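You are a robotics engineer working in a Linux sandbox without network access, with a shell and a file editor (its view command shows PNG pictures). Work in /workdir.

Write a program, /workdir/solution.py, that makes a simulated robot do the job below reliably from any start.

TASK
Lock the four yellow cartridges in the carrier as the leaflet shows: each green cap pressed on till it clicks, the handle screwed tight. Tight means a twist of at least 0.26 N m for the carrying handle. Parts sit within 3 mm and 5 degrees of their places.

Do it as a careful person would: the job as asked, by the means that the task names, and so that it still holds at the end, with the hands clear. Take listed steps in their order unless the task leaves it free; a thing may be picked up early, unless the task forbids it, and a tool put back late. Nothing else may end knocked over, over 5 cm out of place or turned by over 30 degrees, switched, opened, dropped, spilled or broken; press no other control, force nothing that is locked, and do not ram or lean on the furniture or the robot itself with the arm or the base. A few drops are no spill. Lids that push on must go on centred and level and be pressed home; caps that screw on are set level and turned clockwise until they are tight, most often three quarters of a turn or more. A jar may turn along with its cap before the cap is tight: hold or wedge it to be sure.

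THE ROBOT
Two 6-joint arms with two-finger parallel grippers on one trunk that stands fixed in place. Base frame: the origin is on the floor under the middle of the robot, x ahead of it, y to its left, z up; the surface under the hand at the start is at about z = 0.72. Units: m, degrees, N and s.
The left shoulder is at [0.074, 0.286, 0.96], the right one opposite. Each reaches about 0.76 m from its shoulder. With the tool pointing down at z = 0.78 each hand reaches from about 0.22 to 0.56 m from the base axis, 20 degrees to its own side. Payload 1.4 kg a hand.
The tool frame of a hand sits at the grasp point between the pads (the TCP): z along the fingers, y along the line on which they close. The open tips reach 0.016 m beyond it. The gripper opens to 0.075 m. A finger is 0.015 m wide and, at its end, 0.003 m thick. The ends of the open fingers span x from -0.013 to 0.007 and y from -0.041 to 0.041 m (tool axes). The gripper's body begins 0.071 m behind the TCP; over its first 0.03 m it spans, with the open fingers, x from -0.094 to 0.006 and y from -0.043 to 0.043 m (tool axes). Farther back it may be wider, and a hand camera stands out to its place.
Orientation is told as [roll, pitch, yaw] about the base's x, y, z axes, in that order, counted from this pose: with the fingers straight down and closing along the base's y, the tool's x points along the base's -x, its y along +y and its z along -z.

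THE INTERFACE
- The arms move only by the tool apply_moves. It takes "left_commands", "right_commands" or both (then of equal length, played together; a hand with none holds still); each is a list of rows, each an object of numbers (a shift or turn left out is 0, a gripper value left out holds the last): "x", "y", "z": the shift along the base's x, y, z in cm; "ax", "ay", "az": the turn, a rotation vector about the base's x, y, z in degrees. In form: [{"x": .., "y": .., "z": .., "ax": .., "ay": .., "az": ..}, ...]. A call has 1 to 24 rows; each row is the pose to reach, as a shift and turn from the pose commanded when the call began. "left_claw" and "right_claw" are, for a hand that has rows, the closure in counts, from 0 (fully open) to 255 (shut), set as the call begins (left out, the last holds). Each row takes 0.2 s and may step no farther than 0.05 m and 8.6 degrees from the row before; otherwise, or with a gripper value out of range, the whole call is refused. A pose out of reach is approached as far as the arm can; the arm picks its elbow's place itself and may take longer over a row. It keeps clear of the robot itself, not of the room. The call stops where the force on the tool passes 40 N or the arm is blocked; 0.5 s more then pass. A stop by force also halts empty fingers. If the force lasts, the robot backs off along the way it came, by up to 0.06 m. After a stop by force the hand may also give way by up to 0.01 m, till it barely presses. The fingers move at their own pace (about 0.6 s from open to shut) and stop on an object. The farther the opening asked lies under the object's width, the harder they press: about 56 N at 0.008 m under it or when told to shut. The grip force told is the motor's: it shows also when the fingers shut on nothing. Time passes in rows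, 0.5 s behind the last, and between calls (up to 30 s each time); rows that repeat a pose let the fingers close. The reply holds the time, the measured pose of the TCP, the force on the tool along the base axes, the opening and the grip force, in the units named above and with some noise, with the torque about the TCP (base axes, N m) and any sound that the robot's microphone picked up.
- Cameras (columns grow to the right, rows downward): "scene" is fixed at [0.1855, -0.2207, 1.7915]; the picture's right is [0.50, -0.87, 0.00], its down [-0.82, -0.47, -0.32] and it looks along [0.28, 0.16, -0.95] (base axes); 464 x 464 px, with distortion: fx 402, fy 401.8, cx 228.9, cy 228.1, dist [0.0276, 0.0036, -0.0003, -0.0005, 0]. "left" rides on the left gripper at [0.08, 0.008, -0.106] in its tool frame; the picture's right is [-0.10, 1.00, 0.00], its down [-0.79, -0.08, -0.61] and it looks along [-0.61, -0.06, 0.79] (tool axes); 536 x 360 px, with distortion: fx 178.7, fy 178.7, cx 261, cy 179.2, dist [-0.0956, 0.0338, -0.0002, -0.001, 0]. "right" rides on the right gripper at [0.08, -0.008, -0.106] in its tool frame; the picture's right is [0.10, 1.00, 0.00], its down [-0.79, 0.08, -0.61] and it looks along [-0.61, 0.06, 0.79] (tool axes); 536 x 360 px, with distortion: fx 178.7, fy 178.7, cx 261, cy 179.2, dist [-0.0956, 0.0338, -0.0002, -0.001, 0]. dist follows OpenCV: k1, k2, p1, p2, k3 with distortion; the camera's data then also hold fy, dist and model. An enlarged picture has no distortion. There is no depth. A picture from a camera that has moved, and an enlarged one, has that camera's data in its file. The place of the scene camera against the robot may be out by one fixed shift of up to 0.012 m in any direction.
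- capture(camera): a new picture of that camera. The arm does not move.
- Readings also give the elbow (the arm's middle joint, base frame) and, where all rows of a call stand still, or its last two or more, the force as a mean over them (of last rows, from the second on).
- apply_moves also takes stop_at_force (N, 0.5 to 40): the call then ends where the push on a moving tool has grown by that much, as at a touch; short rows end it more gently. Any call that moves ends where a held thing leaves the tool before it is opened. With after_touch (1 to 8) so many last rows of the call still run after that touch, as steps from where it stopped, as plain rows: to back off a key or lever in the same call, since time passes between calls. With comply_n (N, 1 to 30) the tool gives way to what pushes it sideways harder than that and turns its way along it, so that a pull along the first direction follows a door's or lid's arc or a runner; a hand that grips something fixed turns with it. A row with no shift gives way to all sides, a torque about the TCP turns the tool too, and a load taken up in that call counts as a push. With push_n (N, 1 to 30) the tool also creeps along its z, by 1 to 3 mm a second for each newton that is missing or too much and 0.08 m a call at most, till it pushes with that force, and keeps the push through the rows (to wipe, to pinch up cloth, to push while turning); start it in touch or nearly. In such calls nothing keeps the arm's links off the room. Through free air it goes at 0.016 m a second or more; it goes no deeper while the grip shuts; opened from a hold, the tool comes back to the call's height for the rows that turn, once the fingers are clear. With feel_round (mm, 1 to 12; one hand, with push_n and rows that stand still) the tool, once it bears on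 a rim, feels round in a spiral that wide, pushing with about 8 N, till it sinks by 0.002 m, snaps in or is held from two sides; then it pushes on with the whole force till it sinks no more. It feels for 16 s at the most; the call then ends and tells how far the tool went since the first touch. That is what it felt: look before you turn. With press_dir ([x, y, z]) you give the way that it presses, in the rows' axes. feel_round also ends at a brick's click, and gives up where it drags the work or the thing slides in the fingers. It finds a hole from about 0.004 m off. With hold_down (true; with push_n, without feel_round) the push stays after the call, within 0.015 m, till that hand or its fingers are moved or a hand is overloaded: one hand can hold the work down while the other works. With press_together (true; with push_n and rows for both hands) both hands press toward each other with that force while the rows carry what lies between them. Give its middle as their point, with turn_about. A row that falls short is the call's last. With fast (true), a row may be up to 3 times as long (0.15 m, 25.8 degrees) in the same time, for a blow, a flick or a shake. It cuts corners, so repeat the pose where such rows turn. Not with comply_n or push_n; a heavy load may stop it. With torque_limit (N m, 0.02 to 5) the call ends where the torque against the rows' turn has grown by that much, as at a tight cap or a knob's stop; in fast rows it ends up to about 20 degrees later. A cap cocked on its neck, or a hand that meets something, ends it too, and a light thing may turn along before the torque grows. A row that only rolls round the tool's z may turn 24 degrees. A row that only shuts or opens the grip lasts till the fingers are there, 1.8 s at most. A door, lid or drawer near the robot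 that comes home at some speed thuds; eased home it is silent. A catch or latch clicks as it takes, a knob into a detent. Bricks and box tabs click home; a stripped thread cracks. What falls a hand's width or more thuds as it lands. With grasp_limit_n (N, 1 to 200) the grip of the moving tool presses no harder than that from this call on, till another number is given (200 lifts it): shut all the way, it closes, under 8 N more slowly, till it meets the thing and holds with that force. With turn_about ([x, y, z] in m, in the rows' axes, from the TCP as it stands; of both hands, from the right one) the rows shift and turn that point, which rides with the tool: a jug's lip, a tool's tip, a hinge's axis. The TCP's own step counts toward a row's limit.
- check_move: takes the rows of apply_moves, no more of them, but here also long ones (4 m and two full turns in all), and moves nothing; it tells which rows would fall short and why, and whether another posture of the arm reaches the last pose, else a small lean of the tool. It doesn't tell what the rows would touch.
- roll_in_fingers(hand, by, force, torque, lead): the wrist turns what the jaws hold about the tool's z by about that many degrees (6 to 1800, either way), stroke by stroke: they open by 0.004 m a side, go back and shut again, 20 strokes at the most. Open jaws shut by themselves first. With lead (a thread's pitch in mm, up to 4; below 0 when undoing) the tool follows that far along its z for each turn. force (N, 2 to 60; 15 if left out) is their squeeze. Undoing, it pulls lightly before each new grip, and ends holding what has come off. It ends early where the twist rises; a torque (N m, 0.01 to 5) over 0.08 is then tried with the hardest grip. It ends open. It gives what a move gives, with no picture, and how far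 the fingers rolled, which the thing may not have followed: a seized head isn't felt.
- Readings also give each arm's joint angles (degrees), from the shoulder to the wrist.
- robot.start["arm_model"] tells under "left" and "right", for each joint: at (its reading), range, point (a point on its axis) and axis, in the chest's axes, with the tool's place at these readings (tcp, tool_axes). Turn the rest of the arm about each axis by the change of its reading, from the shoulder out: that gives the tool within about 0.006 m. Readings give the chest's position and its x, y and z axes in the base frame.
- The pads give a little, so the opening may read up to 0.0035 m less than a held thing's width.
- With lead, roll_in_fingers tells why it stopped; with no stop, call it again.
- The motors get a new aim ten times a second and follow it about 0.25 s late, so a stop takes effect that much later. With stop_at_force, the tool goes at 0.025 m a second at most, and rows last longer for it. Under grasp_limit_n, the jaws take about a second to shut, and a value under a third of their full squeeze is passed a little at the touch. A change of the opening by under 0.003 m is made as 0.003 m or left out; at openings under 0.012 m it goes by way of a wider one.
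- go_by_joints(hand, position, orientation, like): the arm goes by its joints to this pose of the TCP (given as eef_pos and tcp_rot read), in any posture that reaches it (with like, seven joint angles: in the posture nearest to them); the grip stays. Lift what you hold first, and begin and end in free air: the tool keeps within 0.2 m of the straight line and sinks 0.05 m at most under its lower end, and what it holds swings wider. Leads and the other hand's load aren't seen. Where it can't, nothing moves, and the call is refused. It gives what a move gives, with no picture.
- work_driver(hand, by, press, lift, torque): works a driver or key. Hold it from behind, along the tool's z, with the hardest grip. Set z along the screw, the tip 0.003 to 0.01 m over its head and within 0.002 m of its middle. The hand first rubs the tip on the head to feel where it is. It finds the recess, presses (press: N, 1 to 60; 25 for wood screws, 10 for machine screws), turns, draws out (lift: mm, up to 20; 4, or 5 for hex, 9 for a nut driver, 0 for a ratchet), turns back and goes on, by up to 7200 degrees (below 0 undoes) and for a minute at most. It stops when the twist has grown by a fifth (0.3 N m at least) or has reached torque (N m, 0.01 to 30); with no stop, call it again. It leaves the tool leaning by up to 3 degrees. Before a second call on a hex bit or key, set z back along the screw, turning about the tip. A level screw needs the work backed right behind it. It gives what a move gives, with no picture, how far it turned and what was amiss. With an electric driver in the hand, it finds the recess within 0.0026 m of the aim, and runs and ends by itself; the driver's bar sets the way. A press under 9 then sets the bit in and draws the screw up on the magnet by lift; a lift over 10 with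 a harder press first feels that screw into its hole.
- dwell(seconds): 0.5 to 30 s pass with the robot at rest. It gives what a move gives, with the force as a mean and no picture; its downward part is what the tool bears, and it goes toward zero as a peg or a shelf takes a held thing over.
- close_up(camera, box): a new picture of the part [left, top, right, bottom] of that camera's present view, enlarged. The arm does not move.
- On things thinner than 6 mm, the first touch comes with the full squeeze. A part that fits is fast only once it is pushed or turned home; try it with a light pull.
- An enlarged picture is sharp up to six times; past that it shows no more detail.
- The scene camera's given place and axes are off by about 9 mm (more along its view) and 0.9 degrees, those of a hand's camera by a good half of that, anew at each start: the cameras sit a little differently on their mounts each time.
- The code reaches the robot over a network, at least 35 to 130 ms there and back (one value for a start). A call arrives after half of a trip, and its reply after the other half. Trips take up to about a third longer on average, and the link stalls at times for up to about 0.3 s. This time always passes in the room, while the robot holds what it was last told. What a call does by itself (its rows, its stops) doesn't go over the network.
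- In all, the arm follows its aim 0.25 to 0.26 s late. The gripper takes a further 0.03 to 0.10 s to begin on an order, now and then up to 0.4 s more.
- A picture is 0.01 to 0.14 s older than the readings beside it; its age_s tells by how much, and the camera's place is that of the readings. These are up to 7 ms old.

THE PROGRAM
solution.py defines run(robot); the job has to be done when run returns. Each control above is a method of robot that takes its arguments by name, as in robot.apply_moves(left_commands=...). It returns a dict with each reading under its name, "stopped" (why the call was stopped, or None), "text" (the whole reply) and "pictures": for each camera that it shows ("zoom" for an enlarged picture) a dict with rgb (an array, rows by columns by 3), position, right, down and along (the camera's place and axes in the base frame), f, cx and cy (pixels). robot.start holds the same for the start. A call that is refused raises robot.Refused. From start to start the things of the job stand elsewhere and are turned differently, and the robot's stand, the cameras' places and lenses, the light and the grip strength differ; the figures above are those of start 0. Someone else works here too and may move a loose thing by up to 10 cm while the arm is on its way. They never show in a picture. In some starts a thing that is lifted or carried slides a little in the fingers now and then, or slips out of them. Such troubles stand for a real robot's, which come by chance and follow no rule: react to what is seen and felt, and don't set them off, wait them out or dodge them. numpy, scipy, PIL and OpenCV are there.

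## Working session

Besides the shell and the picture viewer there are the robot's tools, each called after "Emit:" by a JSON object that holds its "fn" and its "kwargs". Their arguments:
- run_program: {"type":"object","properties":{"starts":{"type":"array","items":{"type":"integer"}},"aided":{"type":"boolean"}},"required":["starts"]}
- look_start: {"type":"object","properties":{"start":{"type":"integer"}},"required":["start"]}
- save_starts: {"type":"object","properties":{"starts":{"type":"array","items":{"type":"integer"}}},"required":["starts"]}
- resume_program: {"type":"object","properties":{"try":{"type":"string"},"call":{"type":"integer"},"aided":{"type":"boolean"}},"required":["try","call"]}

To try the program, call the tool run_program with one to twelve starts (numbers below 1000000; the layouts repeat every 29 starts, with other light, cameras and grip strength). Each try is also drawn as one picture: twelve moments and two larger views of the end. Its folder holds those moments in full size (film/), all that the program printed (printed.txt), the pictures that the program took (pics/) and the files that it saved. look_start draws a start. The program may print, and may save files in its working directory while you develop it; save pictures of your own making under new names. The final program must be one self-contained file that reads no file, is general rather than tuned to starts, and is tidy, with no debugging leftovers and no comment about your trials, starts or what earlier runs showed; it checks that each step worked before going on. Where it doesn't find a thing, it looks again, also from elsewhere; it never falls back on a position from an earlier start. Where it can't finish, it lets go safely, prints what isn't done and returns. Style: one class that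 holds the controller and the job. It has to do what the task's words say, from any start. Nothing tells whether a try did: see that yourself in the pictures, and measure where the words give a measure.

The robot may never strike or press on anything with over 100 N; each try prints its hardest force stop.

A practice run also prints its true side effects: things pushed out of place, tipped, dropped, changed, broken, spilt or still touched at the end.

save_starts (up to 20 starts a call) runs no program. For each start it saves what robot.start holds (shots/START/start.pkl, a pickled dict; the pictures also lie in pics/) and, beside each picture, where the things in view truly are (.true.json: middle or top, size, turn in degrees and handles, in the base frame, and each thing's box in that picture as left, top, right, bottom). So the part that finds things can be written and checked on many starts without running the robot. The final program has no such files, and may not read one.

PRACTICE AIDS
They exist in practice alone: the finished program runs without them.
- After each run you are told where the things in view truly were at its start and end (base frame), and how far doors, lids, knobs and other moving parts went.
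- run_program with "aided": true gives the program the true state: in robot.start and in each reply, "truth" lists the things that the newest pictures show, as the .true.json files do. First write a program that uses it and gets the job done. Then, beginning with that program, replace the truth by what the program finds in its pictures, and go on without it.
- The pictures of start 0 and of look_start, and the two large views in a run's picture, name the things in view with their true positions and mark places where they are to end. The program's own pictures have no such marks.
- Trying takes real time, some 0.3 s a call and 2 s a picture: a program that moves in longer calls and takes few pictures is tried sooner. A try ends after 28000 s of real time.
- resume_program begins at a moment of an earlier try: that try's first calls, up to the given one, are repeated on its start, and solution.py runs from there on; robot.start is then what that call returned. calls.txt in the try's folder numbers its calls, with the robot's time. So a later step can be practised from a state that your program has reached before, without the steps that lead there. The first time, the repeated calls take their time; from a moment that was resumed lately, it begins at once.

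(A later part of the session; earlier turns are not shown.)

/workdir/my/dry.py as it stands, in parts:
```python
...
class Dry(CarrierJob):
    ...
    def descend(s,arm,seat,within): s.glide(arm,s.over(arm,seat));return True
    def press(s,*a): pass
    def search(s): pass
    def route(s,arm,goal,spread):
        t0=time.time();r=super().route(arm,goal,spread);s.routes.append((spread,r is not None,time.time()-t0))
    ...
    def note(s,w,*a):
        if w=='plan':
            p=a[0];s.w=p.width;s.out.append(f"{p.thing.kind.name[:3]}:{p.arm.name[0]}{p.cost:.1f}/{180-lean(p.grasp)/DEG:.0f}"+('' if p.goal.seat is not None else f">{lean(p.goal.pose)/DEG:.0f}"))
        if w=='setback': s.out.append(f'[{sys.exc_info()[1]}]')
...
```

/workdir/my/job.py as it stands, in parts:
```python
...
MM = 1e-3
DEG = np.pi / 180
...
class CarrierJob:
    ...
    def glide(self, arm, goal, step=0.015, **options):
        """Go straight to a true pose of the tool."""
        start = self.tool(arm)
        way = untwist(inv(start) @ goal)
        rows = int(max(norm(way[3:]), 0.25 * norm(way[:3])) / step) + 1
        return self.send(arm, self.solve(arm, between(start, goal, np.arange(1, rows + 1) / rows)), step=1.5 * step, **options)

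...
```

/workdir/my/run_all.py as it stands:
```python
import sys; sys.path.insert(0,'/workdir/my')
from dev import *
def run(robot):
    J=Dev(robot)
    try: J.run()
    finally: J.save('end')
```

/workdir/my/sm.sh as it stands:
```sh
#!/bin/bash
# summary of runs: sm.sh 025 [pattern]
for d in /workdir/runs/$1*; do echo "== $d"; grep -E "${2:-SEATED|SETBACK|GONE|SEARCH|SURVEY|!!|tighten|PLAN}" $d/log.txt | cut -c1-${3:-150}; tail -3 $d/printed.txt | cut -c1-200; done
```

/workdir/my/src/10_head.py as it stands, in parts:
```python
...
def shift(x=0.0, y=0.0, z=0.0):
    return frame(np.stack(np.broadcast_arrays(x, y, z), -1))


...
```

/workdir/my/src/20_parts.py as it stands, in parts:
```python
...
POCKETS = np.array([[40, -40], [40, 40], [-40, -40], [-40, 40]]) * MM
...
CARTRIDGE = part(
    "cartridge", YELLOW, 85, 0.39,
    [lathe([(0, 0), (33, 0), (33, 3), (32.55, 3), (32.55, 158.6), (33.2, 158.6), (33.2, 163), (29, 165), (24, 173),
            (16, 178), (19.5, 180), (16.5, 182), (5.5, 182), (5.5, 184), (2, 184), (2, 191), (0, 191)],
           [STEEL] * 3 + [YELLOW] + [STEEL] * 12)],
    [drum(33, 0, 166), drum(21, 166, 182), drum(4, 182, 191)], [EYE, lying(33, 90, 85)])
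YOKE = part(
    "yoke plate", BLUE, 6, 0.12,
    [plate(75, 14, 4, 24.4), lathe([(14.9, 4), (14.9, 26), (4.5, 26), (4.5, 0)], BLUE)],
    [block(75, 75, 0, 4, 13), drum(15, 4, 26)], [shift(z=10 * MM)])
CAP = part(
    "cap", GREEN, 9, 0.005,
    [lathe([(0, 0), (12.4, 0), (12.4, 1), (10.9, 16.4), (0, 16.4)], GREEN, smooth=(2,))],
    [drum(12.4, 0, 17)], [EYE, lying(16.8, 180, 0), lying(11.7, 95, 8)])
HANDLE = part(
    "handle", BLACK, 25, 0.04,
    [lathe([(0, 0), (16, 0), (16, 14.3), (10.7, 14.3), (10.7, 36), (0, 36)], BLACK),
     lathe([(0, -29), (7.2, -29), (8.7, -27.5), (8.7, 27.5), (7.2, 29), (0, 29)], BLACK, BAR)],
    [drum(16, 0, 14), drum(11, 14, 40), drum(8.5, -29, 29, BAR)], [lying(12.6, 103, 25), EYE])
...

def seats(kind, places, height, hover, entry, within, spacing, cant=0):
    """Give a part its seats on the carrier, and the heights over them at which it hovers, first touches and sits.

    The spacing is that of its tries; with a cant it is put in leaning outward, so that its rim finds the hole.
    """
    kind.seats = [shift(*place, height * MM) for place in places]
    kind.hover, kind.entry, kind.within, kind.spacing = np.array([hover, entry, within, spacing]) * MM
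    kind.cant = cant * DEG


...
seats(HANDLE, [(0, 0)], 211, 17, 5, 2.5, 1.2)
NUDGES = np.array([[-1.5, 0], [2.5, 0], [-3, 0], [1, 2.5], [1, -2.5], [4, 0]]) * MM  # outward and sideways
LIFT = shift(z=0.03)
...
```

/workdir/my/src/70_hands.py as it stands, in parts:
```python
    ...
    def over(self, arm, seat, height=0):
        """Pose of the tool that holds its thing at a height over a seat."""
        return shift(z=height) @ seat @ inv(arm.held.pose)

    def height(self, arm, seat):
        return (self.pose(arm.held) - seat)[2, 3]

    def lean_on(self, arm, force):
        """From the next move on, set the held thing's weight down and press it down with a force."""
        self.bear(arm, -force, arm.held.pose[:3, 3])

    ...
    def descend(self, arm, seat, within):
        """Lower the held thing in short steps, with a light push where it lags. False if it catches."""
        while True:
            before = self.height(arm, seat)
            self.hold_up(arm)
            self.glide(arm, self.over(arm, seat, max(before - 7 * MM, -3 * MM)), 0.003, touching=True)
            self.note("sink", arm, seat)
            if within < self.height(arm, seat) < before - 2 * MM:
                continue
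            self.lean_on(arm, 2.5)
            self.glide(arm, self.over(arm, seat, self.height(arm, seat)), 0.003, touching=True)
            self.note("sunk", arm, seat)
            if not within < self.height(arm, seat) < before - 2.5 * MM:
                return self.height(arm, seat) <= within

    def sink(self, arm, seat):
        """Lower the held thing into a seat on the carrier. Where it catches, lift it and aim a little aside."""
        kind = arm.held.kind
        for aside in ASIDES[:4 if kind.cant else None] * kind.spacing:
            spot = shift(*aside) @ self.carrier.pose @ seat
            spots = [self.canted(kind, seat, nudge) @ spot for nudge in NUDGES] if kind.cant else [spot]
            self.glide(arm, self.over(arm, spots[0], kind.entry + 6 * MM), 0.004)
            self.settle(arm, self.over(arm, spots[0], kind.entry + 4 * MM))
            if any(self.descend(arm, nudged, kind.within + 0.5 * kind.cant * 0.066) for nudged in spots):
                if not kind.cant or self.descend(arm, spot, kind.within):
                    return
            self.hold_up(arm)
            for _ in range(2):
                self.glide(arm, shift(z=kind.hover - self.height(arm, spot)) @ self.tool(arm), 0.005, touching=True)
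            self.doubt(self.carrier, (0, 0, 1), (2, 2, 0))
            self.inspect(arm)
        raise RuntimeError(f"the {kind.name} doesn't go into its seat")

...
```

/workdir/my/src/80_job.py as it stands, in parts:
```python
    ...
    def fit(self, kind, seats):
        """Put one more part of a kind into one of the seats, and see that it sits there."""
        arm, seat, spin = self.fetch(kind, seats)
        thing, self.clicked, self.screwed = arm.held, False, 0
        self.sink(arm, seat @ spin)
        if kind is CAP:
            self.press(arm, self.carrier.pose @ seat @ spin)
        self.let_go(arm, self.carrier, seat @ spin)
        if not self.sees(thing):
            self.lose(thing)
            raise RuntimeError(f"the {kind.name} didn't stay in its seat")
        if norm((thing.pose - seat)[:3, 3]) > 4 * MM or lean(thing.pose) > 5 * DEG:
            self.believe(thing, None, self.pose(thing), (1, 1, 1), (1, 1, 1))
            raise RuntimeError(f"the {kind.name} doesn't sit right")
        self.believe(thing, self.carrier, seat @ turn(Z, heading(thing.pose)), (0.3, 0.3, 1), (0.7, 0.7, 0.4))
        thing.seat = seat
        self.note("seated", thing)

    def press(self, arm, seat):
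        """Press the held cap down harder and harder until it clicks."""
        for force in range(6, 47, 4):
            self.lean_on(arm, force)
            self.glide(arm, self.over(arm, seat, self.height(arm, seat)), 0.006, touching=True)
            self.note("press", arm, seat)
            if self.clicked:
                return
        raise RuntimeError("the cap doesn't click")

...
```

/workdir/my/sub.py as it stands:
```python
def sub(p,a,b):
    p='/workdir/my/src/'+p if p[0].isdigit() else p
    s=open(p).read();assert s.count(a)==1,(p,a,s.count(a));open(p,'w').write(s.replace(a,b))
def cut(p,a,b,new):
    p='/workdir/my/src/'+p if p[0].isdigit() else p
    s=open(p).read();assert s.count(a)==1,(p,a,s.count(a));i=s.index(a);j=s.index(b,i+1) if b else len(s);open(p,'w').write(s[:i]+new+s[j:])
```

```bash
cd /workdir; cut -c1-170 runs/028*/log.txt
```

```text
#26 t44 PLAN cartridge at[283.5 359.9 820.1] left cost 0.1 w65 tilt 20 -> seat[388.5 -27.4 741.7] lean 0
  #30 t51 look cartridge m0.79 err[0.6 1.6 1.3] true[-66.  345.   -0.5] tilt 0.2/0 yaw 122.0
  #34 t54 look cartridge m0.76 err[0.9 1.3 1.3] true[-66.  345.   -0.5] tilt 0.2/0 yaw 122.0
  #36 t56 at grasp miss[-0.4 -0.6 -1.1]
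  #40 t60 look cartridge m0.71 err[0.9 1.4 1.1] true[-65.  345.   38.5] tilt 0.2/0 yaw 122.0 hand[ 46.4   0.6 128.5]
  #44 t68 look cartridge m0.69 err[-0.5 -0.1  2.7] true[ 46.  -47.   49.5] tilt 4.4/4 yaw 57.0 hand[ 47.3   0.4 128.3]
saved hover cpu 5
  #47 t70 look cartridge m0.70 err[-0.1 -0.3  1.8] true[ 39.  -40.   32.5] tilt 1.1/1 yaw 57.0 hand[ 47.5   0.4 128. ]
   #49 t73 sink at[ 1.6 -0.9 25.7] lean[-0.4  0.3] F[-2.1  1.7 -2.6]
   #50 t74 sink at[ 1.7 -2.  24.2] lean[-0.5  0.5] F[ 1.6 -1.5 -2.6]
   #51 t76 sunk at[ 2.6 -1.9 23.8] lean[-0.6  0.5] F[ 0.2 -1.2  1.9]
   stall err[0.5 0.6 1.8] true[ 41.  -42.   29.5] tilt 0.8/1 yaw 57.0 carrier [0.355, 0.02, 0.843] -90.0 0 F [0.2, -1.2, 1.9]
   #53 t77 press at[ 2.6 -1.6 23.6] lean[-0.4  0.4] F[-4.1  4.3  0.6]
   f4 err[0.8 0.6 1.6] true[ 41.  -42.   29.5] tilt 0.6/1 yaw 57.0 carrier [0.355, 0.02, 0.843] -90.0 0 F [-4.1, 4.3, 0.6]
   #55 t79 press at[ 2.7 -2.  23.8] lean[-0.5  0.4] F[0.5 0.3 6.6]
   f7 err[0.9 0.2 1.8] true[ 41.  -42.   29.5] tilt 0.6/1 yaw 57.0 carrier [0.355, 0.02, 0.843] -90.0 0 F [0.5, 0.3, 6.6]
   #57 t80 press at[ 3.  -2.4 24.2] lean[-0.6  0.6] F[ 5.7 -6.  10.7]
   f10 err[ 0.9 -0.8  2.2] true[ 41.  -41.   29.5] tilt 0.8/1 yaw 57.0 carrier [0.355, 0.02, 0.843] -90.0 0 F [5.7, -6.0, 10.7]
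   #59 t82 press at[-2.3  1.1 22.9] lean[0.1 0.1] F[ 0.5 -0.6 11.4]
   f14 err[-0.2 -0.1  1.9] true[ 38.  -39.   28.5] tilt 0.2/3 yaw 58.0 carrier [0.355, 0.02, 0.843] -90.0 0 F [0.5, -0.6, 11.4]
   #61 t83 press at[-11.2  10.7  20.1] lean[ 1.6 -1.3] F[-6.7  4.3 16.2]
   f18 err[-2.6  3.3  1. ] true[ 34.  -35.   26.5] tilt 2.0/6 yaw 58.0 carrier [0.355, 0.02, 0.843] -90.0 0 F [-6.7, 4.3, 16.2]
   #63 t85 press at[-12.   11.4  18.9] lean[ 1.6 -1.3] F[-2.8  2.4 22.8]
   f24 err[-3.4  3.9 -0.1] true[ 34.  -35.   26.5] tilt 2.1/6 yaw 58.0 carrier [0.355, 0.02, 0.843] -90.0 0 F [-2.8, 2.4, 22.8]
   #65 t87 press at[-15.8  13.3  13.9] lean[ 2.3 -2. ] F[-5.   3.7 25.9]
   f30 err[-6.1  4.7 -5.3] true[ 34.  -35.   26.5] tilt 3.0/6 yaw 58.0 carrier [0.355, 0.02, 0.843] -90.0 0 F [-5.0, 3.7, 25.9]
   #68 t94 sink at[-11.3   9.2  18.6] lean[ 1.  -0.9] F[-9.   8.3 -0.7]
   up0 err[-4.7  2.4 -0.5] true[ 35.  -35.   26.5] tilt 1.4/7 yaw 58.0 carrier [0.355, 0.02, 0.843] -90.0 0 F [-9.0, 8.3, -0.7]
   #70 t96 sink at[-9.5  8.4 20.3] lean[ 1.  -0.7] F[-4.6  4.3 -3.9]
   up5 err[-3.9  2.8  0.3] true[ 36.  -36.   27.5] tilt 1.3/7 yaw 58.0 carrier [0.355, 0.02, 0.843] -90.0 0 F [-4.6, 4.3, -3.9]
   #72 t97 sink at[-1.4  2.5 23.6] lean[0.  0.2] F[ 0.9 -2.1 -2.5]
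   up10 err[-3.5  4.5  0.6] true[ 42.  -42.   30.5] tilt 0.2/8 yaw 58.0 carrier [0.355, 0.02, 0.843] -90.0 0 F [0.9, -2.1, -2.5]
   #74 t98 sink at[ 1.   0.3 25.8] lean[-0.3  0.5] F[-5.3  4.  -4.3]
   up15 err[-3.6  3.7  0.8] true[ 44.  -43.   32.5] tilt 0.5/8 yaw 58.0 carrier [0.355, 0.02, 0.843] -90.0 0 F [-5.3, 4.0, -4.3]
   #76 t99 sink at[ 0.7  0.7 27.4] lean[-0.2  0.4] F[-7.5  6.2 -6. ]
   up20 err[-2.7  4.   0.4] true[ 43.  -43.   34.5] tilt 0.4/8 yaw 58.0 carrier [0.355, 0.02, 0.843] -90.0 0 F [-7.5, 6.2, -6.0]
   #78 t100 sink at[ 0.1  0.2 30.4] lean[-0.2  0.4] F[-1.   1.6 -4.2]
   up30 err[-3.3  3.5  1.4] true[ 43.  -43.   36.5] tilt 0.4/8 yaw 58.0 carrier [0.355, 0.02, 0.843] -90.0 0 F [-1.0, 1.6, -4.2]
   #80 t102 sink at[-0.2  0.2 39.2] lean[-0.1  0.3] F[ 0.3  0.1 -3.6]
   up40 err[-3.4  3.2  0.2] true[ 43.  -43.   46.5] tilt 0.3/8 yaw 58.0 carrier [0.355, 0.02, 0.843] -90.0 0 F [0.3, 0.1, -3.6]
  #83 t102 look cartridge m0.21 err[-3.5  3.1  0. ] true[ 43.  -43.   46.5] tilt 0.3/8 yaw 58.0 hand[ 47.5   0.4 128. ]
  #85 t102 look cartridge m0.75 err[ 0.2 -0.4  0.5] true[ 43.  -43.   46.5] tilt 7.4/8 yaw 58.0 hand[ 31.1   0.9 132.6]
  #88 t106 look cartridge m0.63 err[-0.8 -0.2  1.5] true[ 40.  -40.   44.5] tilt 0.8/2 yaw 58.0 hand[ 31.1   1.  132.4]
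   #93 t111 sink at[ 0.7 -0.  22.9] lean[-0.1  0.2] F[ 0.5  0.2 -2.9]
   #94 t112 sink at[ 0.2  0.4 16.6] lean[-0.   0.1] F[ 0.6 -0.2 -2.9]
   #95 t113 sink at[ 1.3  1.8 14.1] lean[-0.   0.1] F[ 3.4 -4.2  4.7]
   #96 t114 sink at[ 0.4  0.4 14.7] lean[-0.1  0.2] F[ 5.7 -5.5  3.2]
   #97 t116 sunk at[ 1.   0.2 14.8] lean[-0.2  0.3] F[ 1.1 -0.4  4.2]
   stall err[ 0.6 -0.8  1.9] true[ 40.  -39.   20.5] tilt 0.3/1 yaw 58.0 carrier [0.355, 0.02, 0.843] -90.0 0 F [1.1, -0.4, 4.2]
   #99 t117 press at[ 1.1 -0.  14.7] lean[-0.1  0.3] F[ 3.8 -2.3  5.9]
   f4 err[ 0.7 -1.   1.8] true[ 40.  -39.   20.5] tilt 0.3/1 yaw 58.0 carrier [0.355, 0.02, 0.843] -90.0 0 F [3.8, -2.3, 5.9]
   #101 t118 press at[ 1.3  0.2 14.5] lean[-0.2  0.1] F[ 2.4 -1.9  8.6]
   f7 err[ 0.9 -1.1  1.5] true[ 40.  -39.   20.5] tilt 0.2/1 yaw 58.0 carrier [0.355, 0.02, 0.843] -90.0 0 F [2.4, -1.9, 8.6]
   #103 t119 press at[0.7 1.4 6.6] lean[ 0.2 -0.4] F[-4.   3.   6.1]
   f10 err[ 1.  -0.7  1.7] true[ 40.  -39.   12.5] tilt 0.4/0 yaw 58.0 carrier [0.355, 0.02, 0.843] -90.0 0 F [-4.0, 3.0, 6.1]
   #105 t121 press at[ 1.  -0.5  2.9] lean[-0.1 -0. ] F[ 6.4 -6.9 15.5]
   f14 err[ 0.8 -2.   1.9] true[ 40.  -39.    8.5] tilt 0.1/0 yaw 58.0 carrier [0.355, 0.02, 0.843] -90.0 0 F [6.4, -6.9, 15.5]
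   #107 t124 sink at[0.4 0.3 2.1] lean[-0.2  0.1] F[ 2.7 -2.3 -1. ]
   up0 err[ 0.1 -1.   1.1] true[ 40.  -39.    8.5] tilt 0.2/0 yaw 58.0 carrier [0.355, 0.02, 0.843] -90.0 0 F [2.7, -2.3, -1.0]
   #109 t125 sink at[0.4 0.5 2.4] lean[-0.2  0.1] F[-2.9  3.7 -5.1]
   up5 err[ 0.1 -0.8  1.5] true[ 40.  -39.    8.5] tilt 0.2/0 yaw 58.0 carrier [0.355, 0.02, 0.843] -90.0 0 F [-2.9, 3.7, -5.1]
   #111 t126 sink at[ 0.6 -0.   3. ] lean[-0.2 -0. ] F[ 5.3 -5.5 -5.1]
   up10 err[ 0.3 -1.5  2.1] true[ 40.  -39.    8.5] tilt 0.2/0 yaw 58.0 carrier [0.355, 0.02, 0.843] -90.0 0 F [5.3, -5.5, -5.1]
   #113 t128 sink at[0.8 1.1 5. ] lean[ 0.1 -0.2] F[-5.3  5.8 -8.2]
   up15 err[-0.   0.3  3.1] true[ 41.  -40.    9.5] tilt 0.2/0 yaw 58.0 carrier [0.354, 0.021, 0.844] -90.0 1 F [-5.3, 5.8, -8.2]
   #115 t130 sink at[0.7 1.1 9.5] lean[ 0.1 -0.2] F[ 7.5 -7.6 -6.1]
   up20 err[-1.3  1.3  5.6] true[ 42.  -41.   11.5] tilt 0.2/0 yaw 58.0 carrier [0.353, 0.022, 0.846] -90.0 2 F [7.5, -7.6, -6.1]
   #117 t132 sink at[ 1.   0.5 18.3] lean[ 0.1 -0.3] F[ -9.    8.3 -12.1]
   up30 err[-3.8  4.5 10.3] true[ 45.  -45.   15.5] tilt 0.3/0 yaw 58.0 carrier [0.351, 0.025, 0.851] -90.0 4 F [-9.0, 8.3, -12.1]
   #119 t134 sink at[ 2.  -0.7 28.1] lean[ 0.1 -0.3] F[-3.2  3.6 -9.1]
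   up40 err[-2.8  4.3 20.1] true[ 45.  -46.   15.5] tilt 0.3/0 yaw 58.0 carrier [0.352, 0.025, 0.861] -90.0 5 F [-3.2, 3.6, -9.1]
  #122 t134 look cartridge m0.56 err[-3.1  4.9 20.2] true[ 45.  -46.   15.5] tilt 0.4/0 yaw 58.0 hand[ 31.7   0.9 132.1] BAD carrier 0.01/49
```

```bash
cd /workdir/my; cat > e1.py <<'E'
from sub import *
cut('20_parts.py','def seats(kind','NUDGES =','''def seats(kind, places, height, hover, entry, entered, within, spacing, cant=0):
    """Give a part its seats on the carrier, and the heights over them: to hover, of first touch, once in, once home.

    The spacing is that of its tries; with a cant it is put in leaning outward, so that its rim finds the hole.
    """
    kind.seats = [shift(*place, height * MM) for place in places]
    kind.hover, kind.entry, kind.entered, kind.within = np.array([hover, entry, entered, within]) * MM
    kind.spacing, kind.cant = spacing * MM, cant * DEG


seats(CARTRIDGE, POCKETS, 7.4, 40, 26, 18.5, 5.5, 1.5, cant=5)
seats(YOKE, [(0, 0)], 180, 48, 37, 3, 3, 1.5)
seats(CAP, POCKETS, 189, 24, 11, 4.5, 4.5, 1.5)
seats(HANDLE, [(0, 0)], 211, 17, 5, 2.5, 2.5, 1.2)
''')
sub('20_parts.py','NUDGES = np.array([[-1.5, 0], [2.5, 0], [-3, 0], [1, 2.5], [1, -2.5], [4, 0]])','NUDGES = np.array([[-1.5, 0], [2, 0], [-4, 0], [0, 2.5], [0, -2.5]])')
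sub('70_hands.py','''            if any(self.descend(arm, nudged, kind.within + 0.5 * kind.cant * 0.066) for nudged in spots):
                if not kind.cant or self.descend(arm, spot, kind.within):
                    return
''','''            if any(self.descend(arm, nudged, kind.entered) for nudged in spots):
                return
''')
sub('70_hands.py','''            self.note("sink", arm, seat)
            if within < self''','''            self.note("sink", arm, seat)
            if arm.held.kind.cant and 0 < within and self.height(arm, seat) < within:
                return True
            if within < self''')
sub('80_job.py','''        if kind is CAP:
            self.press(arm, self.carrier.pose @ seat @ spin)
''','''        if kind is CAP:
            self.press(arm, self.carrier.pose @ seat @ spin)
        if kind is CARTRIDGE:
            self.push_home(arm, self.carrier.pose @ seat @ spin)
''')
sub('80_job.py','''    def press(self, arm, seat):''','''    def push_home(self, arm, seat):
        """Set the held cartridge upright in its pocket, and push harder and harder until it is down and stays so."""
        down = 0
        for force in (-3.5, *range(2, 40, 4)):
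            self.lean_on(arm, force)
            self.glide(arm, self.over(arm, seat, max(self.height(arm, seat) - 3 * MM, 0)), 0.004, touching=True)
            self.note("press", arm, seat)
            down += self.height(arm, seat) < arm.held.kind.within
            if down >= 2 and force > 4:
                return

    def press(self, arm, seat):''')
sub('/workdir/my/dry.py','    def press(s,*a): pass\n','    def press(s,*a): pass\n    def push_home(s,arm,seat): s.glide(arm,s.over(arm,seat))\n')
E
python3 e1.py; python3 build.py; cp run_all.py ../solution.py
```

```text
1683 lines
```

Emit:
{"fn": "run_program", "kwargs": {"starts": [8], "aided": true}}

```text
start 8: the program ran to its end; ended at 1233 s after 1083 calls; force stops 4, the hardest at 62 N; side effects: ca base tipped; picture: runs/029_start8/film.png
truly, at the start (base frame, m): yellow gas cartridge middle [0.39, 0.202, 0.83], turned 152.0 degrees; yellow gas cartridge middle [0.467, 0.336, 0.83], turned 179.0 degrees; yellow gas cartridge middle [0.207, 0.139, 0.83], turned 110.0 degrees; yellow gas cartridge middle [0.289, 0.365, 0.83], turned 122.0 degrees; yoke plate middle [0.385, -0.315, 0.76], turned -90.0 degrees; carrying handle middle [0.476, -0.166, 0.748], turned 178.0 degrees; green stem cap middle [0.27, -0.16, 0.744], turned 38.0 degrees; green stem cap middle [0.355, -0.205, 0.744], turned 145.0 degrees; green stem cap middle [0.396, -0.094, 0.744], turned -126.0 degrees; green stem cap middle [0.179, -0.263, 0.744], turned -92.0 degrees; carrier base middle [0.355, 0.02, 0.843], turned -90.0 degrees; cartridge board middle [0.335, 0.02, 0.733], turned -90.0 degrees; carrier leaflet middle [0.68, -0.171, 0.853], turned -81.0 degrees
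truly, at the end (base frame, m): yellow gas cartridge middle [0.384, 0.041, 0.845], turned 17.0 degrees; yellow gas cartridge middle [0.314, -0.001, 0.772], turned 31.0 degrees; yellow gas cartridge middle [0.32, -0.009, 0.85], turned -141.0 degrees; yellow gas cartridge middle [0.381, 0.044, 0.772], turned 28.0 degrees; yoke plate middle [0.404, -0.06, 0.808], turned 34.0 degrees; carrying handle middle [0.476, -0.166, 0.748], turned -179.0 degrees; green stem cap middle [0.435, -0.285, 0.746], turned 89.0 degrees; green stem cap middle [0.323, -0.112, 0.746], turned 178.0 degrees; green stem cap middle [0.402, -0.097, 0.744], turned -126.0 degrees; green stem cap middle [0.179, -0.263, 0.744], turned -92.0 degrees; carrier base middle [0.351, 0.019, 0.813], turned 124.0 degrees; cartridge board middle [0.335, 0.02, 0.733], turned -90.0 degrees
Setback: the cartridge isn't where it was
Setback: the cartridge doesn't sit right
Setback: the cartridge doesn't sit right
Setback: the cartridge doesn't sit right
Setback: the cartridge doesn't sit right
Setback: the cartridge doesn't sit right
Setback: the cartridge doesn't sit right
Setback: the cap didn't stay in its seat
Setback: the cap doesn't go into its seat
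Setback: row 1 steps farther than a row can; nothing moved
Setback: row 1 steps farther than a row can; nothing moved
Setback: the cap doesn't go into its seat
Setback: row 1 steps farther than a row can; nothing moved
Setback: row 1 steps farther than a row can; nothing moved
Setback: the cap doesn't click
Not done: 3 x cap not fitted, 1 x handle not fitted, handle not tight
```

```bash
cd /workdir; my/sm.sh 029 "SEATED|SETBACK|GONE|SEARCH|SURVEY|!!|tighten|PLAN|press" 140
```

```text
== /workdir/runs/029_start8
SURVEY []
#26 t44 PLAN cartridge at[285.3 358.8 820. ] left cost 0.1 w65 tilt 20 -> seat[389.4 -28.9 741.6] lean 0
   #52 t86 press at[ 0.4  1.5 11.4] lean[ 0.2 -0.7] F[ 2.5 -3.8  0. ]
   #53 t88 press at[ 0.5  1.6 10.9] lean[ 0.  -0.4] F[-7.6  4.7  3.1]
   #54 t90 press at[ 1.1  1.2 10.1] lean[-0.2 -0.4] F[ 2.7 -2.3 10.2]
   #55 t91 press at[1.2 1.2 4.1] lean[ 0.1 -0.6] F[ 0.6 -1.  10.2]
   #56 t92 press at[1.8 1.1 3.9] lean[-0.3 -0.4] F[ 2.2 -3.1 17.8]
#61 t98 SEATED cartridge err[-0.1 -0.1 -1.2] true[ 40.  -40.    8.5] tilt 0.1/0 yaw 57.0
#61 t98 PLAN cartridge at[386.3 193.1 820. ] left cost 0.3 w65 tilt 40 -> seat[390.   51.2 742. ] lean 0
   #88 t128 press at[-1.  -1.7  4.9] lean[0.6 0. ] F[ 3.3 -1.4 -2.6]
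   #89 t130 press at[-0.2 -1.3  2.2] lean[0.2 0. ] F[ 3.7 -1.5  3.6]
   #90 t132 press at[ 0.  -1.1  1.6] lean[ 0.1 -0.1] F[-0.4  0.4  7.7]
#95 t136 SEATED cartridge err[ 0. -1. -1.] true[40.  41.   8.5] tilt 0.1/0 yaw 73.0
#95 t136 PLAN cartridge at[201.9 130.7 820.5] left cost 0.2 w65 tilt 30 -> seat[309.9  51.5 742.1] lean 0
#97 t142 GONE cap 0.00/22 err[-1.9  1.4  0.8] true[-176. -283.    0.] tilt 0.0/0 yaw -92.0
#101 t145 SETBACK the cartridge isn't where it was
#105 t153 SEARCH lost ['cartridge']
#108 t161 SEARCH lost ['cartridge']
#110 t165 SEARCH lost ['cartridge']
#113 t172 SEARCH lost ['cartridge']
#115 t177 SEARCH lost []
#115 t177 PLAN cartridge at[204.8 121.3 820.1] left cost 0.1 w65 tilt 30 -> seat[310.1  51.  742.1] lean 0
#118 t185 GONE cap 0.00/21 err[-2.3  1.2  0.6] true[-176. -283.    0.] tilt 0.0/0 yaw -92.0
   #141 t215 press at[-2.9  1.2  9. ] lean[ 0.1 -0.2] F[-1.9  2.4 -4.4]
   #142 t217 press at[-4.2  2.1  2.6] lean[ 0.4 -0.6] F[ 0.4 -0.2  0.7]
   #143 t218 press at[-1.6  1.7  2.1] lean[ 0.1 -0.3] F[-2.   1.8  8.5]
#148 t223 SETBACK the cartridge doesn't sit right
#149 t223 PLAN cartridge at[313.8  50.  827.9] left cost 0.1 w65 tilt 30 -> seat[310.4  50.  742.1] lean 0
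   #174 t251 press at[ 0.3  1.  12.4] lean[-0.3 -0.4] F[-5.1  5.9 -4.7]
   #175 t253 press at[-4.4  3.3  3. ] lean[ 0.7 -1. ] F[ 1.5 -1.6  0.6]
   #176 t255 press at[-1.9  2.3  2.6] lean[ 0.1 -0.6] F[-0.3  0.9  8.5]
#181 t259 SETBACK the cartridge doesn't sit right
#182 t259 PLAN cartridge at[314.4  50.2 828.1] left cost 0.1 w65 tilt 30 -> seat[309.7  50.  742.2] lean 0
   #225 t318 press at[ 2.2  1.9 13.7] lean[-0.9  0. ] F[-5.4  5.4 -6. ]
   #226 t320 press at[-4.  5.  5.] lean[ 0.3 -0.6] F[ 0.7 -0.6 -1.4]
   #227 t322 press at[-7.1  6.3  0.7] lean[ 0.8 -0.9] F[-0.6  0.8  8.8]
#232 t326 SETBACK the cartridge doesn't sit right
#233 t326 PLAN cartridge at[312.8  49.8 829.1] left cost 0.1 w65 tilt 30 -> seat[309.1  50.1 742.2] lean 0
   #260 t355 press at[-0.7  2.   6.9] lean[-0.4 -0.4] F[ 2.2 -0.8 -0.6]
   #261 t357 press at[-0.   1.8  6.5] lean[-0.3 -0.3] F[-0.6 -0.9  6.9]
   #262 t358 press at[0.1 1.8 6.7] lean[-0.5 -0.4] F[ 0.8 -1.4 10.5]
   #263 t360 press at[0.1 1.9 6.4] lean[-0.4 -0.4] F[-1.2  0.2 13.9]
   #264 t361 press at[-0.   1.9  2.8] lean[-0.1 -0.8] F[-1.1  0.  17.7]
   #265 t362 press at[-3.   3.8  0.1] lean[ 0.  -1.1] F[ 1.6  0.2 23.3]
#270 t368 SETBACK the cartridge doesn't sit right
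#271 t368 PLAN cartridge at[313.5  49.3 828.9] left cost 0.1 w65 tilt 30 -> seat[309.   50.2 742.3] lean 0
   #293 t391 press at[2.7 1.3 9.4] lean[-0.7  0.1] F[-6.4  5.2 -6.3]
   #294 t393 press at[1.  2.2 1. ] lean[-0.1 -0.1] F[ 0.1  0.2 -1.5]
   #295 t394 press at[2.3 1.6 0.7] lean[-0.5 -0. ] F[ 1.9 -3.6  9.4]
#300 t399 SETBACK the cartridge doesn't sit right
#301 t399 PLAN cartridge at[310.3  49.7 828.4] left cost 0.1 w65 tilt 30 -> seat[306.7  50.5 742.3] lean 0
   #327 t427 press at[-1.6  3.3  7.9] lean[ 0.1 -0.3] F[-2.4  1.3 -4.6]
   #328 t429 press at[-2.7  3.7  1.3] lean[ 0.5 -0.8] F[-1.3  1.2 -1.8]
   #329 t430 press at[-2.1  2.9  1. ] lean[ 0.2 -0.7] F[ 0.6 -0.6  9.2]
#334 t435 SETBACK the cartridge doesn't sit right
#335 t435 PLAN cartridge at[309.6  49.7 828.4] left cost 0.1 w65 tilt 30 -> seat[306.6  50.5 742.4] lean 0
   #360 t463 press at[-1.9  1.8  7.8] lean[ 0.2 -0.1] F[-4.7  6.8 -4.9]
   #361 t464 press at[-1.7  3.5  1.4] lean[ 0.4 -0.3] F[ 4.8 -4.6  1.3]
   #362 t466 press at[-0.1  2.6  0.9] lean[ 0.1 -0.2] F[ 1.7 -1.  10. ]
#367 t471 SEATED cartridge err[ 1.  -0.1 -0.2] true[-41.   40.    7.5] tilt 0.1/0 yaw 114.0
#367 t471 PLAN cartridge at[462.9 326.2 820.2] left cost 1.2 w65 tilt 10 -> seat[306.6 -29.6 742.5] lean 0
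   #398 t520 press at[ 0.2  0.2 13.7] lean[-0.5 -0.5] F[ 1.7 -4.7 -0.7]
   #399 t522 press at[-0.2  0.2 13.1] lean[-0.5 -0.4] F[-4.   5.9  2.5]
   #400 t523 press at[-0.2  0.5 12.9] lean[-0.4 -0.3] F[-5.7  5.4  6.4]
   #401 t524 press at[-0.2  0.2 12.9] lean[-0.4 -0.2] F[-2.1  1.4 10.6]
   #402 t525 press at[-0.5  0.2 12. ] lean[-0.2 -0.2] F[-2.1  0.2 15.8]
   #403 t527 press at[-0.1  0.2  4.7] lean[-0.1 -0.5] F[-0.3  0.1 16.8]
   #404 t528 press at[-1.3  2.   2.8] lean[ 0.1 -0.6] F[-0.7 -0.2 22.9]
#409 t533 SEATED cartridge err[ 0.2  1.8 -1.1] true[-40.  -42.    8.5] tilt 0.1/1 yaw 39.0
#409 t533 PLAN yoke plate at[ 376.9 -327.5  753.4] right cost 0.8 w30 tilt 20 -> seat[346.6  11.  915.1] lean 0
#543 t669 SEATED yoke plate err[ 0.9  1.  -0. ] true[ -1.  -1. 180.] tilt 0.1/0 yaw 0.0
#543 t669 PLAN cap at[ 347.5 -216.2  743.9] right cost 1.5 w23 tilt 15 -> seat[306.1 -29.7 924. ] lean 0
   #568 t700 press at[-0.1  1.2  1.7] lean[-0.1  0.1] F[-3.8 -5.2  4.1]
   #569 t701 press at[0.1 1.2 1.7] lean[-0.1  0.1] F[ 1.2  1.  11.4]
   #570 t702 press at[-0.1  1.2  1.9] lean[-0.1  0. ] F[ 0.1  0.  15.1]
   !! #571 {'heard': 'snap'}
   #571 t703 press at[-0.6  2.3  0.9] lean[-0.3  0.3] F[ 0.  -1.3 16.1]
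#576 t708 SEATED cap err[-0.8  0.7 -0. ] true[-39. -41. 189.] tilt 0.1/0 yaw 174.0
#576 t708 PLAN cap at[ 262.6 -170.3  743.5] left cost 1.6 w23 tilt 15 -> seat[306.1  49.7 924. ] lean 0
   #604 t741 press at[-1.5  1.4  2.1] lean[-0.2  0.1] F[0.1 0.9 5.9]
   #605 t742 press at[-1.5  1.8  1.2] lean[-0.2 -0. ] F[0.6 0.2 9.6]
   !! #606 {'heard': 'snap'}
   #606 t743 press at[-1.1  2.   0.3] lean[-0.3  0.1] F[-1.7  0.7 12.5]
#611 t747 SETBACK the cap didn't stay in its seat
#614 t752 SEARCH lost ['cap']
#617 t760 SEARCH lost []
#617 t760 PLAN cap at[ 389.4 -104.6  743.5] right cost 2.6 w23 tilt 15 -> seat[306.1  50.7 924. ] lean 0
#785 t924 SETBACK the cap doesn't go into its seat
#790 t932 SETBACK row 1 steps farther than a row can; nothing moved
#797 t938 SETBACK row 1 steps farther than a row can; nothing moved
#812 t952 PLAN cap at[ 389.1 -105.   744.5] right cost 2.4 w23 tilt 15 -> seat[303.6  50.9 924. ] lean 0
#815 t957 GONE cap 0.00/22 err[ 428.3 -261.7  -15. ] true[  43. -117.    0.] tilt 0.0/0 yaw -130.0
#818 t959 GONE cap 0.00/21 err[ 404.4 -287.9  -15. ] true[  43. -117.    0.] tilt 0.0/0 yaw -130.0
#984 t1114 SETBACK the cap doesn't go into its seat
#989 t1122 SETBACK row 1 steps farther than a row can; nothing moved
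   !! #995 {'heard': 'thud'}
#996 t1128 SETBACK row 1 steps farther than a row can; nothing moved
   !! #1010 {'heard': 'pop'}
   !! #1016 {'stopped': 'stopped in row 1 (right hand): the force on the tool passed its limit at 62 N (the readings are from after the stop
#1019 t1152 PLAN cap at[ 389.4 -106.4  743.2] right cost 2.6 w23 tilt 15 -> seat[303.1  51.9 924. ] lean 0
#1022 t1158 GONE cap 0.10/21 err[ 481.6 -318.7  -45. ] true[  27. -124.   30.] tilt 0.0/0 yaw -133.0
   !! #1040 {'heard': 'pop, thud'}
   #1050 t1186 press at[ -2.9 -13.4 -23.8] lean[1.1 4.5] F[-2.4 -1.7  0.2]
   #1051 t1188 press at[ -3.2 -16.6 -36.7] lean[1.1 5.3] F[1.9 1.6 9.1]
   #1052 t1190 press at[ -3.5 -15.7 -37.2] lean[0.7 3.7] F[ 1.7  0.2 16.2]
   #1053 t1192 press at[ -4.  -14.9 -37. ] lean[0.8 3.5] F[ 0.1 -1.5 19. ]
   #1054 t1193 press at[ -5.3 -15.1 -38.2] lean[1.4 3.4] F[ 1.2  0.5 23.4]
   #1055 t1195 press at[ -5.9 -14.5 -39.8] lean[1.8 3.6] F[ 2.7  1.5 28.9]
   #1056 t1196 press at[ -6.3 -14.5 -41.4] lean[2.  3.4] F[ 4.4  4.1 33.3]
   #1057 t1198 press at[ -7.3 -13.4 -41. ] lean[2.  3.2] F[ 4.   2.4 36.4]
   !! #1058 {'stopped': 'stopped in row 2 (right hand): the force on the tool passed its limit at 40 N (the readings are from after the stop
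   #1058 t1199 press at[ -5.8  -4.1 -24.7] lean[ 2.3 -0.4] F[-1.3 -1.5  1.9]
   !! #1059 {'stopped': 'stopped in row 17 (right hand): the force on the tool passed its limit at 42 N (the readings are from after the sto
   #1059 t1202 press at[ -8.5  -1.7 -24.8] lean[ 3.4 -0.4] F[2.9 1.8 3.6]
   !! #1060 {'stopped': 'stopped in row 17 (right hand): the force on the tool passed its limit at 42 N (the readings are from after the sto
   #1060 t1206 press at[-12.7   4.8 -20.5] lean[ 3.7 -1.9] F[-0.6  0.2  2.7]
#1060 t1206 SETBACK the cap doesn't click
#1070 t1218 GONE cap 0.12/25 err[  8.8 -12.1 -32. ] true[ -28. -127.   32.] tilt 0.0/94 yaw 178.0
Setback: row 1 steps farther than a row can; nothing moved
Setback: the cap doesn't click
Not done: 3 x cap not fitted, 1 x handle not fitted, handle not tight
```

```bash
cd /workdir/runs/029_start8; grep -E "look|at grasp" log.txt | awk '{n=substr($1,2)+0} n>=56 && n<=235 || n>=575 && n<=625' | cut -c1-170
```

```text
  #61 t98 look cartridge m0.69 err[-0.7  0.8  0.2] true[ 40.  -40.    8.5] tilt 1.1/0 yaw 57.0
  #64 t102 look cartridge m0.82 err[1.5 0.1 0.9] true[ 35.  182.   -0.5] tilt 0.0/0 yaw 152.0
  #70 t107 look cartridge m0.77 err[ 1.5 -0.2  0.9] true[ 35.  182.   -0.5] tilt 0.0/0 yaw 152.0
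  #74 t111 at grasp miss[ 1.1 -0.4  0.4]
  #78 t115 look cartridge m0.76 err[ 1.8 -0.2  0.7] true[ 35.  183.   39.5] tilt 0.7/1 yaw 152.0 hand[ 89.5   0.2 104.8]
  #81 t119 look cartridge m0.82 err[-0.3 -0.1  0.6] true[44.  49.  49.5] tilt 4.3/4 yaw 72.0 hand[ 90.4   0.3 104.2]
  #95 t136 look cartridge m0.87 err[ 0.3  1.  -0.5] true[40.  41.   8.5] tilt 0.9/0 yaw 73.0
  #98 t142 look cartridge m0.46 err[0.5 0.9 1.4] true[-148.   119.    -0.5] tilt 0.1/0 yaw 110.0 BAD handle 0.09/23
  #101 t145 look cartridge m0.45 err[0.5 1.  1.4] true[-148.   119.    -0.5] tilt 0.1/0 yaw 110.0 BAD handle 0.07/15
  #102 t145 look BAD carrier 0.33/66
  #119 t185 look cartridge m0.51 err[0.9 1.2 0.7] true[-148.   119.    -0.5] tilt 0.1/0 yaw 110.0 BAD handle 0.09/22
  #122 t187 look cartridge m0.49 err[0.9 1.3 0.7] true[-148.   119.    -0.5] tilt 0.1/0 yaw 110.0 BAD handle 0.43/28
  #123 t189 at grasp miss[0.  0.  0.8]
  #127 t193 look cartridge m0.63 err[1.  0.7 0.2] true[-147.   118.    37.5] tilt 0.5/0 yaw 110.0 hand[ 74.6   0.3 128.5]
  #130 t195 look cartridge m0.51 err[-0.1  0.6  0.8] true[-46.   46.   49.5] tilt 5.6/6 yaw 111.0 hand[ 74.4   0.3 128.4]
  #148 t223 look cartridge m0.61 err[3.3 0.1 0.8] true[-40.   40.    7.5] tilt 1.7/0 yaw 110.0
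  #149 t223 look BAD handle 0.43/35
  #152 t227 look cartridge m0.65 err[ 4.  -0.   0.5] true[-40.   40.    7.5] tilt 1.7/0 yaw 110.0
  #156 t230 look cartridge m0.69 err[ 5.  -0.2  0.5] true[-40.   40.    7.5] tilt 1.7/0 yaw 110.0
  #157 t232 at grasp miss[-0.1  0.2  0.9]
  #161 t235 look cartridge m0.50 err[ 4.2 -1.   0.1] true[-39.   40.   42.5] tilt 0.8/0 yaw 110.0 hand[ 75.5   0.2 128.2] BAD handle 0.32/28
  #163 t235 look cartridge m0.56 err[-0.4  1.2  2.1] true[-39.   40.   42.5] tilt 0.2/0 yaw 110.0 hand[ 79.6  -1.2 123.5] BAD handle 0.35/26
  #166 t238 look cartridge m0.48 err[-0.5  1.1  1.6] true[-44.   44.   48.5] tilt 4.7/5 yaw 115.0 hand[ 79.7  -1.4 123.3]
  #181 t259 look cartridge m0.63 err[3.6 0.3 0.6] true[-40.   40.    7.5] tilt 1.9/0 yaw 116.0 BAD handle 0.40/42
  #182 t259 look
  #185 t263 look cartridge m0.60 err[ 5.5 -0.2  0.5] true[-40.   40.    7.5] tilt 2.8/0 yaw 116.0 BAD handle 0.43/46
  #189 t266 look cartridge m0.63 err[ 5.  -0.3  0.6] true[-40.   40.    7.5] tilt 2.6/0 yaw 116.0
  #191 t269 at grasp miss[ 0.5 -0.1  0. ]
  #195 t272 look cartridge m0.58 err[ 5.  -1.2  0.5] true[-40.   40.   44.5] tilt 1.9/0 yaw 116.0 hand[ 76.1  -0.6 126.9]
  #198 t274 look cartridge m0.47 err[ 3.9 -1.3  0.8] true[-50.   46.   47.5] tilt 4.9/4 yaw 112.0 hand[ 77.   -0.5 126.4] BAD handle 0.30/27
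  #217 t307 look cartridge m0.37 err[ 6.6 -1.8  1.3] true[-49.   48.   42.5] tilt 5.5/2 yaw 111.0 hand[ 77.   -0.5 126.4] BAD handle 0.25/28
  #219 t307 look cartridge m0.74 err[ 6.  -1.6 -3.5] true[-49.   48.   43.5] tilt 1.9/2 yaw 111.0 hand[ 88.9  -0.8 122.7] BAD handle 0.25/28
  #232 t326 look cartridge m0.65 err[ 3.2 -0.   1.6] true[-40.   40.    7.5] tilt 1.9/0 yaw 113.0 BAD handle 0.41/39
  #233 t326 look
  #576 t708 look cap m0.65 err[-1.3  0.8  0.8] true[-39. -41. 189.] tilt 0.6/0 yaw 174.0
  #581 t719 look cap m1.00 err[-1.   0.5 -0.5] true[ -83. -181.    0.] tilt 0.1/0 yaw 38.0
  #585 t722 look cap m1.00 err[-1.1  0.5 -0.5] true[ -83. -181.    0.] tilt 0.1/0 yaw 38.0 BAD handle 0.37/51
  #589 t726 at grasp miss[-0.7  0.2 -1.4]
  #593 t729 look cap m0.95 err[-0.4  0.4 -0.8] true[ -84. -181.   37.] tilt 0.3/2 yaw 39.0 hand[ 2.1 -0.6 21.7] BAD handle 0.40/53
  #596 t733 look cap m0.66 err[-0.3  0.5 -0.1] true[-41.  36. 219.] tilt 0.6/1 yaw 50.0 hand[ 2.3 -0.5 21.5]
  #598 t733 look cap m0.75 err[-1.5  2.2  1.7] true[-41.  36. 219.] tilt 2.9/1 yaw 50.0 hand[ 4.4 -0.2 19.1]
  #611 t747 look cap m0.42 err[-0.5  1.9 -0.2] true[-40.  39. 189.] tilt 0.8/0 yaw 50.0
  #612 t747 look
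  #622 t770 look cap m0.84 err[-0.   0.2 -0.5] true[  43. -115.    0.] tilt 0.2/0 yaw -126.0
```

```bash
cd /workdir/runs/029_start8; awk '{n=substr($1,2)+0} n>=410 && n<=545' log.txt | cut -c1-130 | awk 'NR<14 || NR%3==0 || /look/'; ls o01[0-4]* o06[01]*
```

```text
  #414 t542 look yoke plate m0.86 err[-2.6 -2.   0.3] true[  32. -336.   12.] tilt 0.3/0 yaw -90.0 BAD handle 0.26/35
  #418 t545 look yoke plate m0.95 err[-2.4 -1.6  0.4] true[  32. -336.   12.] tilt 0.3/0 yaw -90.0 BAD handle 0.42/36
  #419 t546 at grasp miss[-1.1 -0.6  0.9]
  #423 t549 look yoke plate m0.97 err[-3.2 -2.1  0.5] true[  33. -336.   47.] tilt 0.3/0 yaw -90.0 hand[ 5.8 -0.  21.6]
  #426 t554 look yoke plate m0.96 err[ 1.  -0.9 -0.5] true[  0.  -1. 234.] tilt 0.2/0 yaw 0.0 hand[ 6.  -0.1 21.5]
   #430 t559 sink at[ 1.4  0.4 35.9] lean[-0.4 -0.5] F[3.6 3.1 2.6]
   #431 t560 sink at[ 1.2  0.8 35.7] lean[-0.8 -0.9] F[4.4 2.4 4.7]
   #432 t561 sunk at[ 0.7  1.  36.4] lean[-0.7 -0.7] F[-0.9 -1.9  1.1]
  #436 t564 look yoke plate m0.76 err[ 2.1 -1.4  0.4] true[  0.   3. 226.] tilt 1.5/2 yaw 1.0 hand[ 5.6 -0.1 21.4]
  #438 t564 look yoke plate m0.96 err[ 1.9 -0.7  0.6] true[  0.   3. 226.] tilt 1.5/2 yaw 1.0 hand[ 4.9  0.2 21.4]
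   #442 t570 sink at[ 0.2 -0.  36.1] lean[-0.3  0.2] F[4.6 3.1 0. ]
   #443 t571 sink at[ 0.5  0.1 35.5] lean[-0.5 -0.2] F[1.4 0.4 4.4]
   #444 t572 sunk at[ 0.3  0.5 36.1] lean[-0.5  0.1] F[-3.5 -3.5  0.2]
  #448 t575 look yoke plate m0.95 err[-0.3  0.5 -1.1] true[ -1.   0. 228.] tilt 1.2/1 yaw -1.0 hand[ 6.   0.  21.8]
   #450 t578 sink at[ 0.6  0.6 35.1] lean[-0.1  0.1] F[-6.3 -3.2 -4.5]
  #456 t583 look yoke plate m0.59 err[ 1.9 -1.1  1. ] true[  2.   3. 228.] tilt 0.3/0 yaw 0.0 hand[ 6.4  0.1 21.9]
  #458 t583 look yoke plate m0.95 err[ 1.6 -1.6 -0.4] true[  2.   3. 228.] tilt 0.2/0 yaw 0.0 hand[ 7.2  0.5 22.8]
   #462 t589 sink at[ 0.4  0.3 33.6] lean[-0.1 -0.1] F[1.8 3.5 1.1]
  #468 t594 look yoke plate m0.89 err[ 1.2 -1.1 -1.4] true[  0.   0. 233.] tilt 0.3/1 yaw 1.0 hand[ 6.4  0.3 21.9]
   #473 t601 sunk at[ 0.5  0.5 35. ] lean[-0.4 -0.5] F[ 0.1 -0.6  2.1]
  #477 t603 look yoke plate m0.89 err[ 0.4 -1.2 -1. ] true[  0.   2. 229.] tilt 0.8/1 yaw 0.0 hand[ 6.3  0.2 21.8]
   #481 t608 sink at[-0.3 -0.9 34.3] lean[-0.1  0.2] F[2.3 2.4 4.4]
  #486 t612 look yoke plate m0.94 err[ 0.5 -1.3 -0.9] true[ -2.  -1. 232.] tilt 0.4/0 yaw 1.0 hand[ 6.2  0.1 21.6]
   #489 t616 sink at[ 1.1  1.1 34.7] lean[-0.1 -0.2] F[2.3 2.3 2.3]
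  #495 t621 look yoke plate m0.85 err[ 0.8 -1.7 -1.2] true[  2.   4. 227.] tilt 0.9/1 yaw 0.0 hand[ 6.4 -0.  21.6]
   #503 t630 sunk at[ 0.  -2.1 34.7] lean[-0.4  0.1] F[-6.4 -5.2  0.5]
  #507 t633 look yoke plate m0.97 err[ 0.5 -1.4 -1.5] true[ -4.  -1. 226.] tilt 0.5/0 yaw 0.0 hand[ 6.2 -0.1 21.4]
   #512 t638 sink at[ 0.4 -0.3 34.9] lean[-0.6 -0.4] F[5.5 4.3 5.7]
  #517 t642 look yoke plate m0.96 err[ 1.4 -1.6 -1.6] true[ -4.   0. 230.] tilt 0.4/0 yaw 0.0 hand[ 6.2 -0.1 21.3]
   #520 t646 sink at[ 1.3  0.9 34.8] lean[ 0. -0.] F[3.3 2.3 1.8]
  #526 t651 look yoke plate m0.98 err[ 1.5 -1.2 -1.8] true[  2.   6. 229.] tilt 0.5/1 yaw 0.0 hand[ 6.2 -0.1 21.2]
   #533 t660 sink at[ 1.1 -0.4 23.2] lean[-0.  -0.1] F[3.4 1.  0.6]
   #536 t663 sink at[ 1.5 -0.2  6.7] lean[-0.  -0.2] F[ 0.8  1.1 -0.4]
  #543 t669 look yoke plate m0.79 err[ 1.3 -1.3  0.2] true[ -1.  -1. 180.] tilt 0.2/0 yaw 0.0
o0100.jpg
o0101.jpg
o0102.jpg
o0105.jpg
o0108.jpg
o0110.jpg
o0113.jpg
o0115.jpg
o0118.jpg
o0119.jpg
o0121.jpg
o0122.jpg
o0126.jpg
o0127.jpg
o0129.jpg
o0130.jpg
o0147.jpg
o0148.jpg
o0149.jpg
o0610.jpg
o0611.jpg
o0612.jpg
o0614.jpg
o0617.jpg
```

```bash
cd /workdir/runs/029_start8; cat ../../my/mont.py; python3 - <<'E'
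import cv2,numpy as np
def M(names,out,c=3):
    ims=[cv2.resize(cv2.imread(f'o{n:04d}.jpg'),(536,360)) for n in names]
    for im,n in zip(ims,names): cv2.putText(im,str(n),(5,20),0,0.7,(0,255,255),2)
    while len(ims)%c: ims.append(0*ims[0])
    cv2.imwrite(out,np.vstack([np.hstack(ims[i:i+c]) for i in range(0,len(ims),c)]))
M([100,101,147,148,610,611],'/workdir/my/a.png')
E
```

```text
import sys
from PIL import Image, ImageDraw
def mont(paths,out,cols=3,scale=1.0,label=True):
    ims=[Image.open(p).convert('RGB') if isinstance(p,str) else Image.fromarray(p) for p in paths]
    ims=[i.resize((int(i.width*scale),int(i.height*scale)),Image.LANCZOS) for i in ims]
    w=max(i.width for i in ims);h=max(i.height for i in ims)
    rows=(len(ims)+cols-1)//cols
    M=Image.new('RGB',(w*cols,h*rows))
    d=ImageDraw.Draw(M)
    for k,i in enumerate(ims):
        M.paste(i,((k%cols)*w,(k//cols)*h))
        if label and isinstance(paths[k],str): d.text(((k%cols)*w+2,(k//cols)*h+2),'/'.join(paths[k].split('/')[-3:]),fill=(255,0,255))
    M.save(out)
if __name__=='__main__':
    mont(sys.argv[4:],sys.argv[1],int(sys.argv[2]),float(sys.argv[3]))
```

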